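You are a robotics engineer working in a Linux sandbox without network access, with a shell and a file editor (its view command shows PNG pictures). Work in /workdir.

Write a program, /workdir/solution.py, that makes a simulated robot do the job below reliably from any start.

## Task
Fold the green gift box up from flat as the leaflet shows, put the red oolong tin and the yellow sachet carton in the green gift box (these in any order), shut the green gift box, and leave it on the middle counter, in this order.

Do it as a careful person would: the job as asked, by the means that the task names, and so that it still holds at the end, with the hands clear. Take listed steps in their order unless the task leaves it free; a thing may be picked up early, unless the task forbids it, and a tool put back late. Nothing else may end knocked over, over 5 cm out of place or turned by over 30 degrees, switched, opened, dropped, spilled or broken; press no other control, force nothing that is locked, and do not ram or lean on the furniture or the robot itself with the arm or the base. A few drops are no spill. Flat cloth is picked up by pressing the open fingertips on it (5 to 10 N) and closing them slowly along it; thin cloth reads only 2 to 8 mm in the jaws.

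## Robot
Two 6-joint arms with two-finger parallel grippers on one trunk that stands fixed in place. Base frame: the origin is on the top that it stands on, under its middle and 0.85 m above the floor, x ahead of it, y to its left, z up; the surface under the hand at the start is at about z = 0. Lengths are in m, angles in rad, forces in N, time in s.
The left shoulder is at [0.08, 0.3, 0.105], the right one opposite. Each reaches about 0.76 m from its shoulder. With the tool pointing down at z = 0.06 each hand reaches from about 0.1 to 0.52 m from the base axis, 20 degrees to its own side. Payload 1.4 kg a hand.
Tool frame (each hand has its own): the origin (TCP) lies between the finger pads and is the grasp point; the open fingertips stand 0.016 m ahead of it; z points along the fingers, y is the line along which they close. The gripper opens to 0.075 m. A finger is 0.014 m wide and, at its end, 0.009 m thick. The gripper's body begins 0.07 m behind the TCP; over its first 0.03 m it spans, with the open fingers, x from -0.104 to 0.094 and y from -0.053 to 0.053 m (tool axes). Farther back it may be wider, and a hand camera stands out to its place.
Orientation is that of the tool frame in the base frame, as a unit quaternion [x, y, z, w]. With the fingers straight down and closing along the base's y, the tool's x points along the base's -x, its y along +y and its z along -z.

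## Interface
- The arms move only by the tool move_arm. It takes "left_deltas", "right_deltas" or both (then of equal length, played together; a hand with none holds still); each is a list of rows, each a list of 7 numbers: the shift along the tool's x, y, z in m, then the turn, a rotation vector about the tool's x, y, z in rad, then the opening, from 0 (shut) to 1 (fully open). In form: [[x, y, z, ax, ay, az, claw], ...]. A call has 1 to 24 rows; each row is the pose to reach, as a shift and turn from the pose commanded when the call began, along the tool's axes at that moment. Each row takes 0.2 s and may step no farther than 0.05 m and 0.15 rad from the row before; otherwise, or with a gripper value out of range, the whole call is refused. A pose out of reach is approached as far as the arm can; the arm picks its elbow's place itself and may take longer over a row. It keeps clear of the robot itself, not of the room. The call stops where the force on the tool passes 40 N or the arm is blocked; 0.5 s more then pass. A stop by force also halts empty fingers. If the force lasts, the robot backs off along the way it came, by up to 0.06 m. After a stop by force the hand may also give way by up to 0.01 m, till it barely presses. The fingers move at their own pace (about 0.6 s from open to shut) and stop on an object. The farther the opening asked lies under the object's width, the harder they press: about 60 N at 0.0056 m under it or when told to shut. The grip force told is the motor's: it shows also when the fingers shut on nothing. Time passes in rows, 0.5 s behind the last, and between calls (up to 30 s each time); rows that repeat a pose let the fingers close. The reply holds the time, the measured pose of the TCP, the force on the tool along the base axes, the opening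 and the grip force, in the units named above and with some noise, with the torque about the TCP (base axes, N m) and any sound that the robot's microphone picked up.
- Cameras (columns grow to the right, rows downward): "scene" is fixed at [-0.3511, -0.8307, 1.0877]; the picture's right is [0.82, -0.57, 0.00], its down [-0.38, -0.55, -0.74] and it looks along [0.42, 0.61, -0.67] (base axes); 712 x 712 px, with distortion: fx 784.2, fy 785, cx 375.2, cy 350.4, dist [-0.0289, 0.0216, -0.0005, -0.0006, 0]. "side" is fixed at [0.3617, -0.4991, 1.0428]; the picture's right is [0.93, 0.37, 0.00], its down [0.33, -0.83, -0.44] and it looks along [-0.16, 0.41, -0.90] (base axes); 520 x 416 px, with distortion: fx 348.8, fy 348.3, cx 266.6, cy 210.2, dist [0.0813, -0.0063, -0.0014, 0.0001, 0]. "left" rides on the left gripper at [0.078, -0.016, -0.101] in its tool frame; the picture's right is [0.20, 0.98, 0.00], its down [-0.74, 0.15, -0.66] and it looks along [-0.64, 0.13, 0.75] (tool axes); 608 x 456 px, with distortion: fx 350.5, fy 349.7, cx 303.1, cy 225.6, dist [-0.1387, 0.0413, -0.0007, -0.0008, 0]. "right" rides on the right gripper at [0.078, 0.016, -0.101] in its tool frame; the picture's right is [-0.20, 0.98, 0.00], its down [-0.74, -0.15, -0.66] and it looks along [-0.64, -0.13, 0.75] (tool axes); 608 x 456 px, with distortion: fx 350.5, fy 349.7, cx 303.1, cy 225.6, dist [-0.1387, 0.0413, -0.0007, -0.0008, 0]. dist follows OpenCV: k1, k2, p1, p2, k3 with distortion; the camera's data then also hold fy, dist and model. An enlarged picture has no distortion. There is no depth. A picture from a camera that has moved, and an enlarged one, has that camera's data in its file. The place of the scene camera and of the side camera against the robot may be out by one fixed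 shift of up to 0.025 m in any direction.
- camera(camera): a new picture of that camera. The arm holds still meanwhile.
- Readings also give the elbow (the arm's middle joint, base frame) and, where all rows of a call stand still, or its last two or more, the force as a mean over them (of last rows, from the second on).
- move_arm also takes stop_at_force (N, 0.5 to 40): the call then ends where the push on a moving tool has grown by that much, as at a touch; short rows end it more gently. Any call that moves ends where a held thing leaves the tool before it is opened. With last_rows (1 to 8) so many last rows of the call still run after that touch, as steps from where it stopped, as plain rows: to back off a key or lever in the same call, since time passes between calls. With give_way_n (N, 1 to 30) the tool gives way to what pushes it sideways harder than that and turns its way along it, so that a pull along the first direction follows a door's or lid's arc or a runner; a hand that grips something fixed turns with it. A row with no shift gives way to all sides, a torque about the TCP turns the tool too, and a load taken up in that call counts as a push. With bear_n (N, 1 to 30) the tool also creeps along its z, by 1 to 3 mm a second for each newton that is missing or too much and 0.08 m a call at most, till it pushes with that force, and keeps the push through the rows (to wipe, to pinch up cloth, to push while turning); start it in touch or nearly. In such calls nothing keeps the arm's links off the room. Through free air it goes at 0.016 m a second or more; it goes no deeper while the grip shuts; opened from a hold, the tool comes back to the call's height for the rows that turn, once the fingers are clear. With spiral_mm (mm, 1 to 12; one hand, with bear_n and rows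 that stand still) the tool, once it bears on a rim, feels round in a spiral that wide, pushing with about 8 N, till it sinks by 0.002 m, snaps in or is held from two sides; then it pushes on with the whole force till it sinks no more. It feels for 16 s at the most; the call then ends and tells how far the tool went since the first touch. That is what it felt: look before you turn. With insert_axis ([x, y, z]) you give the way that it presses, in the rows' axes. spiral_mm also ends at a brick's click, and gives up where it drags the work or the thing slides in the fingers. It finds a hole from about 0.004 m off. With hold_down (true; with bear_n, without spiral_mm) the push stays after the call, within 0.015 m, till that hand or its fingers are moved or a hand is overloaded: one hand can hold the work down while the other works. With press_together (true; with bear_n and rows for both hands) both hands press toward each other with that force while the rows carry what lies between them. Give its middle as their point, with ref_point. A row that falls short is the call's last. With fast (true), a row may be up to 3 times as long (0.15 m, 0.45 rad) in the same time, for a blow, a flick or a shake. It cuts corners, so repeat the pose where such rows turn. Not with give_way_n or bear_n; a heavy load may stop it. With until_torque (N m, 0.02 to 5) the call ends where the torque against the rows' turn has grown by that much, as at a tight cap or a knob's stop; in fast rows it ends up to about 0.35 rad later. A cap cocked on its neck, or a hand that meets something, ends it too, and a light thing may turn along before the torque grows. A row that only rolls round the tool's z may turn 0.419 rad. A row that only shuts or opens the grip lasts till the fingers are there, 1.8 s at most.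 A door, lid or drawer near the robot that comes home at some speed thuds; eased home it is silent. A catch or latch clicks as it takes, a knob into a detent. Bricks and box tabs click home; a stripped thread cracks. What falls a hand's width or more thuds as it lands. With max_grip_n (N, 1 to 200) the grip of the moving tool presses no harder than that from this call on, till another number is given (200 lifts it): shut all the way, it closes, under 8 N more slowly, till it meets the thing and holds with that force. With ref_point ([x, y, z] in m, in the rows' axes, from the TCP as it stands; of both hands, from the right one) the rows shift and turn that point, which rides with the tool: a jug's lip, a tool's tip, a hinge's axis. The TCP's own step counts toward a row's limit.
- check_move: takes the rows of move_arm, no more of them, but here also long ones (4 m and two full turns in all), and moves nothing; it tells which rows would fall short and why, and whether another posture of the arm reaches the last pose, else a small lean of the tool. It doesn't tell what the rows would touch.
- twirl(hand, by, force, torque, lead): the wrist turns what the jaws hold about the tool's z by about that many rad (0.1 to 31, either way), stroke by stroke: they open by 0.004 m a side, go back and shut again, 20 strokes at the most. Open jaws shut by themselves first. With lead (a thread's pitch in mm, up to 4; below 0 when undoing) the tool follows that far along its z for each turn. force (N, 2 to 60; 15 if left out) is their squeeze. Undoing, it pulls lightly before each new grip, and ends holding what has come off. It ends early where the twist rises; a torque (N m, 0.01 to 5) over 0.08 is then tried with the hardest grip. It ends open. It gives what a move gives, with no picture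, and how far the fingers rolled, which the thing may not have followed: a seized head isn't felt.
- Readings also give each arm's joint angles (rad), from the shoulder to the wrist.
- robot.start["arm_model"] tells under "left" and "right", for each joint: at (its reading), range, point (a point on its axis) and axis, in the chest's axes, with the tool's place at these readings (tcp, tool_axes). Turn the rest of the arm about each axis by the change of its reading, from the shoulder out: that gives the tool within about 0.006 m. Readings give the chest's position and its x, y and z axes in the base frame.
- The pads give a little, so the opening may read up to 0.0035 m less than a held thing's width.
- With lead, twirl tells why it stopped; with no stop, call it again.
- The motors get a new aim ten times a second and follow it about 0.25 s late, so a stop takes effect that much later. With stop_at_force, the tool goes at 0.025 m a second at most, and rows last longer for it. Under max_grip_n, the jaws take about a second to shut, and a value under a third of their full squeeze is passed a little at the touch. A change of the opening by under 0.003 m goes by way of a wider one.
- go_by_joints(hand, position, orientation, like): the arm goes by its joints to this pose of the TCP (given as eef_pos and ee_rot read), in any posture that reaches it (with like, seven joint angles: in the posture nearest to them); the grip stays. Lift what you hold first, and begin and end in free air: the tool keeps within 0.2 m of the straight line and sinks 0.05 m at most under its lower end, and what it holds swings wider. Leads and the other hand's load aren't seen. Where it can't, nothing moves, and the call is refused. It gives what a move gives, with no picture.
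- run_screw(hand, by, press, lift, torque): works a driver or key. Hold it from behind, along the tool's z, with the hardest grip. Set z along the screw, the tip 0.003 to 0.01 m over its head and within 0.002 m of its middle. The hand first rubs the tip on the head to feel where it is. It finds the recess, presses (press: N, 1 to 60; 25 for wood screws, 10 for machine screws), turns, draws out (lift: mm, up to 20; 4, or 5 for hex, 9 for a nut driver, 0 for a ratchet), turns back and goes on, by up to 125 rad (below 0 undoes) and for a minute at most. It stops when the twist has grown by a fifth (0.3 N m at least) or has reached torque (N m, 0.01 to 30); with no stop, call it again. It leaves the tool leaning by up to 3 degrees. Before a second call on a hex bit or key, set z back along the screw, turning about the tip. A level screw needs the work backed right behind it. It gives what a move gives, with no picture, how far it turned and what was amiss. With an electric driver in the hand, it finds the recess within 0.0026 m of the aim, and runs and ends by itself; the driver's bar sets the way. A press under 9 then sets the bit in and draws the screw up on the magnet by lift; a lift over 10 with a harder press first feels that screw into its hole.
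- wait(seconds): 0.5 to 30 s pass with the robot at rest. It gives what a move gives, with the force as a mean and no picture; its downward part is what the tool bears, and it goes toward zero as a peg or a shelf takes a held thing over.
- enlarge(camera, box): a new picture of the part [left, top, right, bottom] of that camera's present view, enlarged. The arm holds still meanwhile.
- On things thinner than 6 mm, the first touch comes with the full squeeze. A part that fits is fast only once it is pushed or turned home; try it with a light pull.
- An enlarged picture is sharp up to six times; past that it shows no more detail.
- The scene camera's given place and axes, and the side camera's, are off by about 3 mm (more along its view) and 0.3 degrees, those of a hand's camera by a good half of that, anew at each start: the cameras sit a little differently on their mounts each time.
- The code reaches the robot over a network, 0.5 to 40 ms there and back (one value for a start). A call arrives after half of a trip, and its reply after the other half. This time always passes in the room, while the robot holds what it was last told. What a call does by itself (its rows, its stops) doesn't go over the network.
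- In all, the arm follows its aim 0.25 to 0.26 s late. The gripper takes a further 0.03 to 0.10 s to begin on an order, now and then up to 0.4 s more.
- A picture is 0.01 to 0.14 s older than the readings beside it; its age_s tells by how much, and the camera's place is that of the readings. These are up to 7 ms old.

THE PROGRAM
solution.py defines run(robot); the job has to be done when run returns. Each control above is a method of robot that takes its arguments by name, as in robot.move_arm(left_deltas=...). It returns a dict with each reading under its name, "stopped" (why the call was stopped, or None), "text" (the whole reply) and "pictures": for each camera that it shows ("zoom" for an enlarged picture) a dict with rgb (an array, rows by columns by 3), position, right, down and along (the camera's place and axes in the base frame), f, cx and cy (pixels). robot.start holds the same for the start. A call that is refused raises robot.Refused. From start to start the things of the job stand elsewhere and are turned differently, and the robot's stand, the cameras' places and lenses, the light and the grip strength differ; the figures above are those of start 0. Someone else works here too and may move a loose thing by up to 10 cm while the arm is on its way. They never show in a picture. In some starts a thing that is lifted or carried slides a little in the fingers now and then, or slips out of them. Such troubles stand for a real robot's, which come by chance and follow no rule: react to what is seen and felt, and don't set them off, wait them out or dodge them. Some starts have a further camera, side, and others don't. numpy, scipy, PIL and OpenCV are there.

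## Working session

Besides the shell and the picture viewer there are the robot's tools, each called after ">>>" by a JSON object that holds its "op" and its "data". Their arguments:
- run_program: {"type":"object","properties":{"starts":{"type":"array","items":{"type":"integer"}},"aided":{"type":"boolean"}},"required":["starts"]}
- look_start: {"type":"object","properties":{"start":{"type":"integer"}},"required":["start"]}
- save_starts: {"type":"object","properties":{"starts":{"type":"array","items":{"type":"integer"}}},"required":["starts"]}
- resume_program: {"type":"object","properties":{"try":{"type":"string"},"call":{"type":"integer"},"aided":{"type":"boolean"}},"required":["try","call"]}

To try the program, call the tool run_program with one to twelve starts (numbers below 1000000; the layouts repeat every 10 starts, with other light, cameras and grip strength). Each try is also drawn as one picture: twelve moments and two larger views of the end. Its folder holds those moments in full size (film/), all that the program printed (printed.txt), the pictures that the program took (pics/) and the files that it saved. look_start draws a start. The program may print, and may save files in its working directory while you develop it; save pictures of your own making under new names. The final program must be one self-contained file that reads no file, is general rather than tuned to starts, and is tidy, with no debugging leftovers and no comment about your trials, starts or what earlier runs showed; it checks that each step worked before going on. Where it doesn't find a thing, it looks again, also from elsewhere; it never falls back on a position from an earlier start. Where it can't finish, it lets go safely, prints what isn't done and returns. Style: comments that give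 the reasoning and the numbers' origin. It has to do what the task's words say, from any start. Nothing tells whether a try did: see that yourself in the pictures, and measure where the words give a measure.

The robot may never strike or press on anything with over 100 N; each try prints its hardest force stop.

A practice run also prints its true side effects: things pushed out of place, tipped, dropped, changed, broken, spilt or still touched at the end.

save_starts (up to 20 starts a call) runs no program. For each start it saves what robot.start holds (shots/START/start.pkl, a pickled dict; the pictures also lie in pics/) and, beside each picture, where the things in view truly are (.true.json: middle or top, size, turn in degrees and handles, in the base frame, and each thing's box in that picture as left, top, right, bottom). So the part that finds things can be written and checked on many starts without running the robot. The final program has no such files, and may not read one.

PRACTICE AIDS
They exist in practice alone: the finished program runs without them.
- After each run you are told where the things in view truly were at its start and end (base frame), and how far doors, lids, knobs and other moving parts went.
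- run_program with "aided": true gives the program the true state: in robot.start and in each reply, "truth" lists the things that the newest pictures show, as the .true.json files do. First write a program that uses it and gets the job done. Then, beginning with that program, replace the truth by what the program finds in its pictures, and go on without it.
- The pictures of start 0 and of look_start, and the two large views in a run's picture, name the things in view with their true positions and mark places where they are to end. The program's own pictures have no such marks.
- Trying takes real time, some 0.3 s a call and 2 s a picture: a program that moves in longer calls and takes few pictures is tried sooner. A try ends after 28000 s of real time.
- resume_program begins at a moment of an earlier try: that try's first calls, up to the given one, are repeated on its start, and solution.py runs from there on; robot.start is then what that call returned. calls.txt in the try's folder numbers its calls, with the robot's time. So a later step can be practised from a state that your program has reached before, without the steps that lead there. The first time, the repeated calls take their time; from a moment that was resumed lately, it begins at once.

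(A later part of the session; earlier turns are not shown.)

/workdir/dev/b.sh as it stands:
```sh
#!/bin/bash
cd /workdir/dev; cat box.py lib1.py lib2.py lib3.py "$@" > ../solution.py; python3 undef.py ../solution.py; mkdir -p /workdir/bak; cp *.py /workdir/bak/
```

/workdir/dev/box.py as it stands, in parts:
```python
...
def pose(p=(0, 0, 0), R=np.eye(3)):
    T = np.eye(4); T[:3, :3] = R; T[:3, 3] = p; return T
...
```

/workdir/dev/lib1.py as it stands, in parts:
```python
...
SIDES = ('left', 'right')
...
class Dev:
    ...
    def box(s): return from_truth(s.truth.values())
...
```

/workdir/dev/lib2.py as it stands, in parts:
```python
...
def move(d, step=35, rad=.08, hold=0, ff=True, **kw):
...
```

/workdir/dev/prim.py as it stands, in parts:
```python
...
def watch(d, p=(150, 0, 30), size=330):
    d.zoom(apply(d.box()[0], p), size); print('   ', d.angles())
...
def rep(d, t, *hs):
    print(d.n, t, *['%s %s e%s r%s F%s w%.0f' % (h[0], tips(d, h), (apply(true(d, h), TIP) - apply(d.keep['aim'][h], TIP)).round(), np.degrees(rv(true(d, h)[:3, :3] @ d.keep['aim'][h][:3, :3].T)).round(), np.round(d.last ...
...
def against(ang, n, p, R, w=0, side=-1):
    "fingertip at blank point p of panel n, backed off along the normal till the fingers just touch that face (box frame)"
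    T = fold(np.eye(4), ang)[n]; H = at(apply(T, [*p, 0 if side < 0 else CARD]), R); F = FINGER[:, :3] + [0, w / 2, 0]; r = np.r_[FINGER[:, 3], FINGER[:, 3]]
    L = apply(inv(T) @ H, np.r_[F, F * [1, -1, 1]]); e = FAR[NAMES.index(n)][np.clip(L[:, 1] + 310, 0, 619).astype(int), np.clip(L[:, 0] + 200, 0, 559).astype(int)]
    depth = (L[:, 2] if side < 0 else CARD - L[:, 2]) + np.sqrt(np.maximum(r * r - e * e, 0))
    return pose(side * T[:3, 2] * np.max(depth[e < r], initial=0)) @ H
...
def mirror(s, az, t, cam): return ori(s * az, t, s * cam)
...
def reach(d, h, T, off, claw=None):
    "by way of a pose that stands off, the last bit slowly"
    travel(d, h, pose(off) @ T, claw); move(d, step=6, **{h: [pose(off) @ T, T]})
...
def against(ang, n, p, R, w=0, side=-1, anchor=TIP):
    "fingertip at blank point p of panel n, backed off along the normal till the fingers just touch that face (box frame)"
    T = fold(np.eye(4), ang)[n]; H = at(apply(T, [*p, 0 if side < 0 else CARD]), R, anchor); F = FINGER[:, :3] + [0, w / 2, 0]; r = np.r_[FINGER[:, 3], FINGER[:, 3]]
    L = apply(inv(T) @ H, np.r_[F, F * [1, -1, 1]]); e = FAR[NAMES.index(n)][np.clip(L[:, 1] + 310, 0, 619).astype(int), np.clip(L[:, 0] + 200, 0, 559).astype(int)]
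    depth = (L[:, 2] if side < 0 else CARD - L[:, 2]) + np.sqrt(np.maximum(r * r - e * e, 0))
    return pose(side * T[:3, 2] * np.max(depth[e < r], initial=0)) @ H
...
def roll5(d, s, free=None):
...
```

```bash
cd /workdir/dev
cat >> prim.py <<'E'
def upback(d, s, th=93):
    h = SIDES[s < 0]; B, a = d.box(); n = 'wing' + 'LR'[s < 0]
    def P(t): return B @ against({**a, 'back': t}, n, (150, s * 88), mirror(s, 262, 42, 175))
    reach(d, h, pose([8, 0, 0]) @ P(a['back']), [10, 25 * s, 15], 0); move(d, step=5, hold=3, **{h: [P(a['back']), P(th)]}); watch(d, (0, 0, 50), 380); rep(d, 'pushed', h)
    move(d, step=8, **{h: [P(78), pose([8, 50 * s, 30]) @ P(78)]}); watch(d, (0, 0, 50), 380)
E
cat > e34.py <<'E'
FROM = ('067_start9', 218)
def job(d):
    upback(d, 1); roll5(d, 1)
E
./b.sh prim.py e34.py; sed -n 214,220p ../runs/067_start9/calls.txt
```

```text
built
214 441.8 s move_arm
215 443.8 s move_arm
216 443.8 s camera
217 443.8 s enlarge
218 451.0 s move_arm
219 452.1 s move_arm
220 453.6 s move_arm
```

>>> {"op": "resume_program", "data": {"try": "067_start9", "call": 218, "aided": true}}

```text
start 9: the program ran to its end; ended at 498 s after 31 calls; force stops 0; side effects: gift box front is still touched; picture: runs/068_start9/film.png
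truly, at the start (base frame, m): green gift box middle [0.133, 0.069, 0.002], turned -102.0 degrees; red oolong tin middle [0.289, 0.321, 0.009], turned 114.0 degrees; green gift box inside top [0.137, 0.068, 0.003], turned -102.0 degrees; yellow sachet carton middle [0.372, -0.156, 0.009], turned 23.0 degrees; middle counter top [0.23, 0.02, 0.0], turned -90.0 degrees; gift box leaflet middle [0.504, 0.117, 0.133], turned -90.0 degrees; green gift box left lid wing middle [0.311, 0.128, 0.002], turned to 0.0 degrees (shut 90.0, open 0.0); green gift box left back ear middle [0.233, 0.153, 0.002], turned to 0.0 degrees (shut 90.0, open 0.0); green gift box left inner wall middle [0.17, 0.246, 0.002], turned to -0.0 degrees (shut 90.0, open 0.0); green gift box left wall top middle [0.163, 0.213, 0.002], turned to -0.0 degrees (shut 90.0, open 0.0); green gift box left outer wall middle [0.156, 0.18, 0.002], turned to -0.0 degrees (shut 90.0, open 0.0); green gift box right lid wing middle [0.273, -0.057, 0.002], turned to 0.0 degrees (shut 90.0, open 0.0); green gift box tuck flap middle [0.367, 0.02, 0.002], turned to -0.0 degrees (shut 90.0, open 0.0); green gift box lid middle [0.292, 0.035, 0.002], turned to -0.0 degrees (shut 90.0, open 0.0); green gift box back wall middle [0.213, 0.052, 0.002], turned to -0.0 degrees (shut 90.0, open 0.0); green gift box right back ear middle [0.191, -0.048, 0.002], turned to 0.0 degrees (shut 90.0, open 0.0)
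truly, at the end (base frame, m): green gift box middle [0.246, -0.033, 0.002], turned -91.0 degrees; red oolong tin middle [0.299, 0.338, 0.009], turned 126.0 degrees; green gift box inside top [0.25, -0.033, 0.003], turned -91.0 degrees; yellow sachet carton middle [0.372, -0.156, 0.009], turned 23.0 degrees; middle counter top [0.23, 0.02, 0.0], turned -90.0 degrees; green gift box left wall top middle [0.247, 0.048, 0.063], turned to 80.3 degrees (shut 90.0, open 0.0); green gift box right front ear middle [0.189, -0.134, 0.031], turned to -10.6 degrees (shut 90.0, open 0.0); green gift box left inner wall middle [0.247, 0.044, 0.034], turned to 98.9 degrees (shut 90.0, open 0.0); green gift box left outer wall middle [0.247, 0.051, 0.032], turned to 89.6 degrees (shut 90.0, open 0.0); green gift box front wall middle [0.194, -0.032, 0.032], turned to 89.0 degrees (shut 90.0, open 0.0); green gift box left lid wing middle [0.311, 0.061, 0.112], turned to -0.2 degrees (shut 90.0, open 0.0); green gift box left front ear middle [0.218, 0.048, 0.031], turned to 89.4 degrees (shut 90.0, open 0.0); green gift box left back ear middle [0.279, 0.047, 0.033], turned to 89.4 degrees (shut 90.0, open 0.0); green gift box right outer wall middle [0.245, -0.147, 0.002], turned to -0.2 degrees (shut 90.0, open 0.0); green gift box right wall top middle [0.245, -0.181, 0.002], turned to 0.8 degrees (shut 90.0, open 0.0); green gift box lid middle [0.309, -0.033, 0.112], turned to -0.9 degrees (shut 90.0, open 0.0)
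truly, parts that move: green gift box left lid wing turns from 90 (shut) to 0 (open) degrees: 0 at the start, -1.2 to 0.2 on the way, -0.2 at the end; green gift box left back ear turns from 90 (shut) to 0 (open) degrees: 0 at the start, -14.1 to 152.1 on the way, 89.4 at the end; green gift box left inner wall turns from 90 (shut) to 0 (open) degrees: -0 at the start, -7.4 to 105.8 on the way, 98.9 at the end; green gift box left wall top turns from 90 (shut) to 0 (open) degrees: -0 at the start, -0 to 99.5 on the way, 80.3 at the end; green gift box left outer wall turns from 90 (shut) to 0 (open) degrees: -0 at the start, -0 to 90.4 on the way, 89.6 at the end; green gift box right lid wing turns from 90 (shut) to 0 (open) degrees: 0 at the start, -5.4 to 0 on the way, -5.3 at the end; green gift box tuck flap turns from 90 (shut) to 0 (open) degrees: -0 at the start, -0 to 49.7 on the way, 44.2 at the end; green gift box lid turns from 90 (shut) to 0 (open) degrees: -0 at the start, -0.9 to 0.8 on the way, -0.9 at the end
    [244. -28.   6.] 0 t3 | back=76 bearL=88 bearR=-13 fearL=85 fearR=-11 front=89 outerL=46 outerR=3 topL=20 tuck=44 wingR=-5
222 pushed l [58.6 86.7 97.9] e[ 2. -0. -2.] r[-0. -1. -0.] F[4. 0. 0.] w0 [244. -28.   6.] 0 t3 | 
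    [244. -28.   6.] 0 t3 | back=89
226 under l [ -4.5 169.6  58.1] e[ 0. -1. -0.] r[ 0. -0. -1.] F[1. 2. 3.] w45 [244. -28.   6.] 0 t3 | 
228 over l [-0.1 77.4 66.4] e[-3. -3. -1.] r[-0.  0. -1.] F[-1.  4.  2.] w45 [246. -30.   5.] -1 t3 | bearL=90 fearL=90 innerL=7 outerL=90 topL=67
230 over l [ 1.9 73.5 50.1] e[-3.  1.  1.] r[ 0.  1. -0.] F[-0.  2.  2.] w40 [246. -30.   5.] -1 t2 | innerL=17 topL=100
232 roll g4 l [ 3.7 72.6 48.7] e[-1.  3.  2.] r[ 1. -0. -0.] F[1. 1. 2.] w36 [246. -30.   5.] -1 t2 | innerL=30
234 roll g1 l [ 5.5 71.8 38.8] e[ 1. -1.  4.] r[-0. -1.  0.] F[ 0. -1.  3.] w30 [246. -31.   4.] -1 t2 | innerL=47
236 roll g1 l [ 6.9 75.2 31.9] e[ 1. -3.  3.] r[-1. -1.  0.] F[ 1. -4.  2.] w23 [246. -32.   3.] 0 t1 | innerL=63 outerR=1
STOP 237 stopped in row 4 (left hand): the held thing left the tool; the commanded pose is now the measured one
239 roll g0 l [ 7.7 81.9 28.8] e[ 3. -1.  2.] r[-1. -1.  0.] F[-0.  1.  0.] w14 [246. -33.   2.] -1 t0 | innerL=106 topL=70
241 roll g6 l [ 8.4 82.6 26.6] e[ 4. -3.  2.] r[-1. -1.  0.] F[-2. -6.  5.] w10 [246. -33.   2.] -1 t0 | innerL=102 topL=78
243 roll g58 l [ 7.9 82.3 26.8] e[ 3. -6.  2.] r[-2. -1. -0.] F[-0. -0. -1.] w9 [246. -33.   2.] -1 t0 | outerR=-0
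244 loose l [ 0.9 86.2 24.3] e[-4.  1. -0.] r[ 1.  0. -0.] F[-0.  6. -1.] w23 [246. -33.   2.] -1 t0 | innerL=100
245 open l [ 2.8 87.1 24.8] e[-2.  2.  0.] r[1. 0. 0.] F[-1. -4.  0.] w59 [246. -33.   2.] -1 t0 | topL=80
NOTE 247 heard: click
248 away l [ 4.2 92.1 85.5] e[-0.  7.  1.] r[1. 0. 0.] F[ 0. -0. -2.] w59 [246. -33.   2.] -1 t0 | 
    [246. -33.   2.] -1 t0 |
```

```bash
cd /workdir; ls dev; wc -l dev/*.py
```

```text
all.py
b.sh
body1.py
body2.pkl
body2.py
box.py
cal.pkl
cal.py
cal2.py
cal3.py
cal4.py
cal5.py
caldata.pkl
clr.py
des.py
dry.py
e12.py
e13.py
e14.py
e15.py
e16.py
e17.py
e18.py
e19.py
e20.py
e21.py
e22.py
e23.py
e24.py
e25.py
e26.py
e27.py
e28.py
e29.py
e30.py
e31.py
e32.py
e33.py
e34.py
fit0.py
kin.py
last.sh
lib0.py
lib1.py
lib2.py
lib3.py
mont.py
old
prim.py
self2.pkl
t.py
t2.py
undef.py
viz.py
    12 dev/all.py
    24 dev/body1.py
    17 dev/body2.py
   132 dev/box.py
    28 dev/cal.py
    38 dev/cal2.py
    18 dev/cal3.py
    26 dev/cal4.py
    20 dev/cal5.py
    53 dev/clr.py
    38 dev/des.py
    35 dev/dry.py
    11 dev/e12.py
    13 dev/e13.py
    11 dev/e14.py
    15 dev/e15.py
    10 dev/e16.py
    12 dev/e17.py
    13 dev/e18.py
    21 dev/e19.py
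    15 dev/e20.py
     4 dev/e21.py
    11 dev/e22.py
     5 dev/e23.py
     3 dev/e24.py
    17 dev/e25.py
    15 dev/e26.py
     4 dev/e27.py
     3 dev/e28.py
     3 dev/e29.py
     4 dev/e30.py
     5 dev/e31.py
     3 dev/e32.py
     6 dev/e33.py
     3 dev/e34.py
    53 dev/fit0.py
    26 dev/kin.py
   109 dev/lib0.py
   116 dev/lib1.py
    71 dev/lib2.py
    88 dev/lib3.py
    17 dev/mont.py
   405 dev/prim.py
    11 dev/t.py
     5 dev/t2.py
     8 dev/undef.py
    28 dev/viz.py
  1585 total
```

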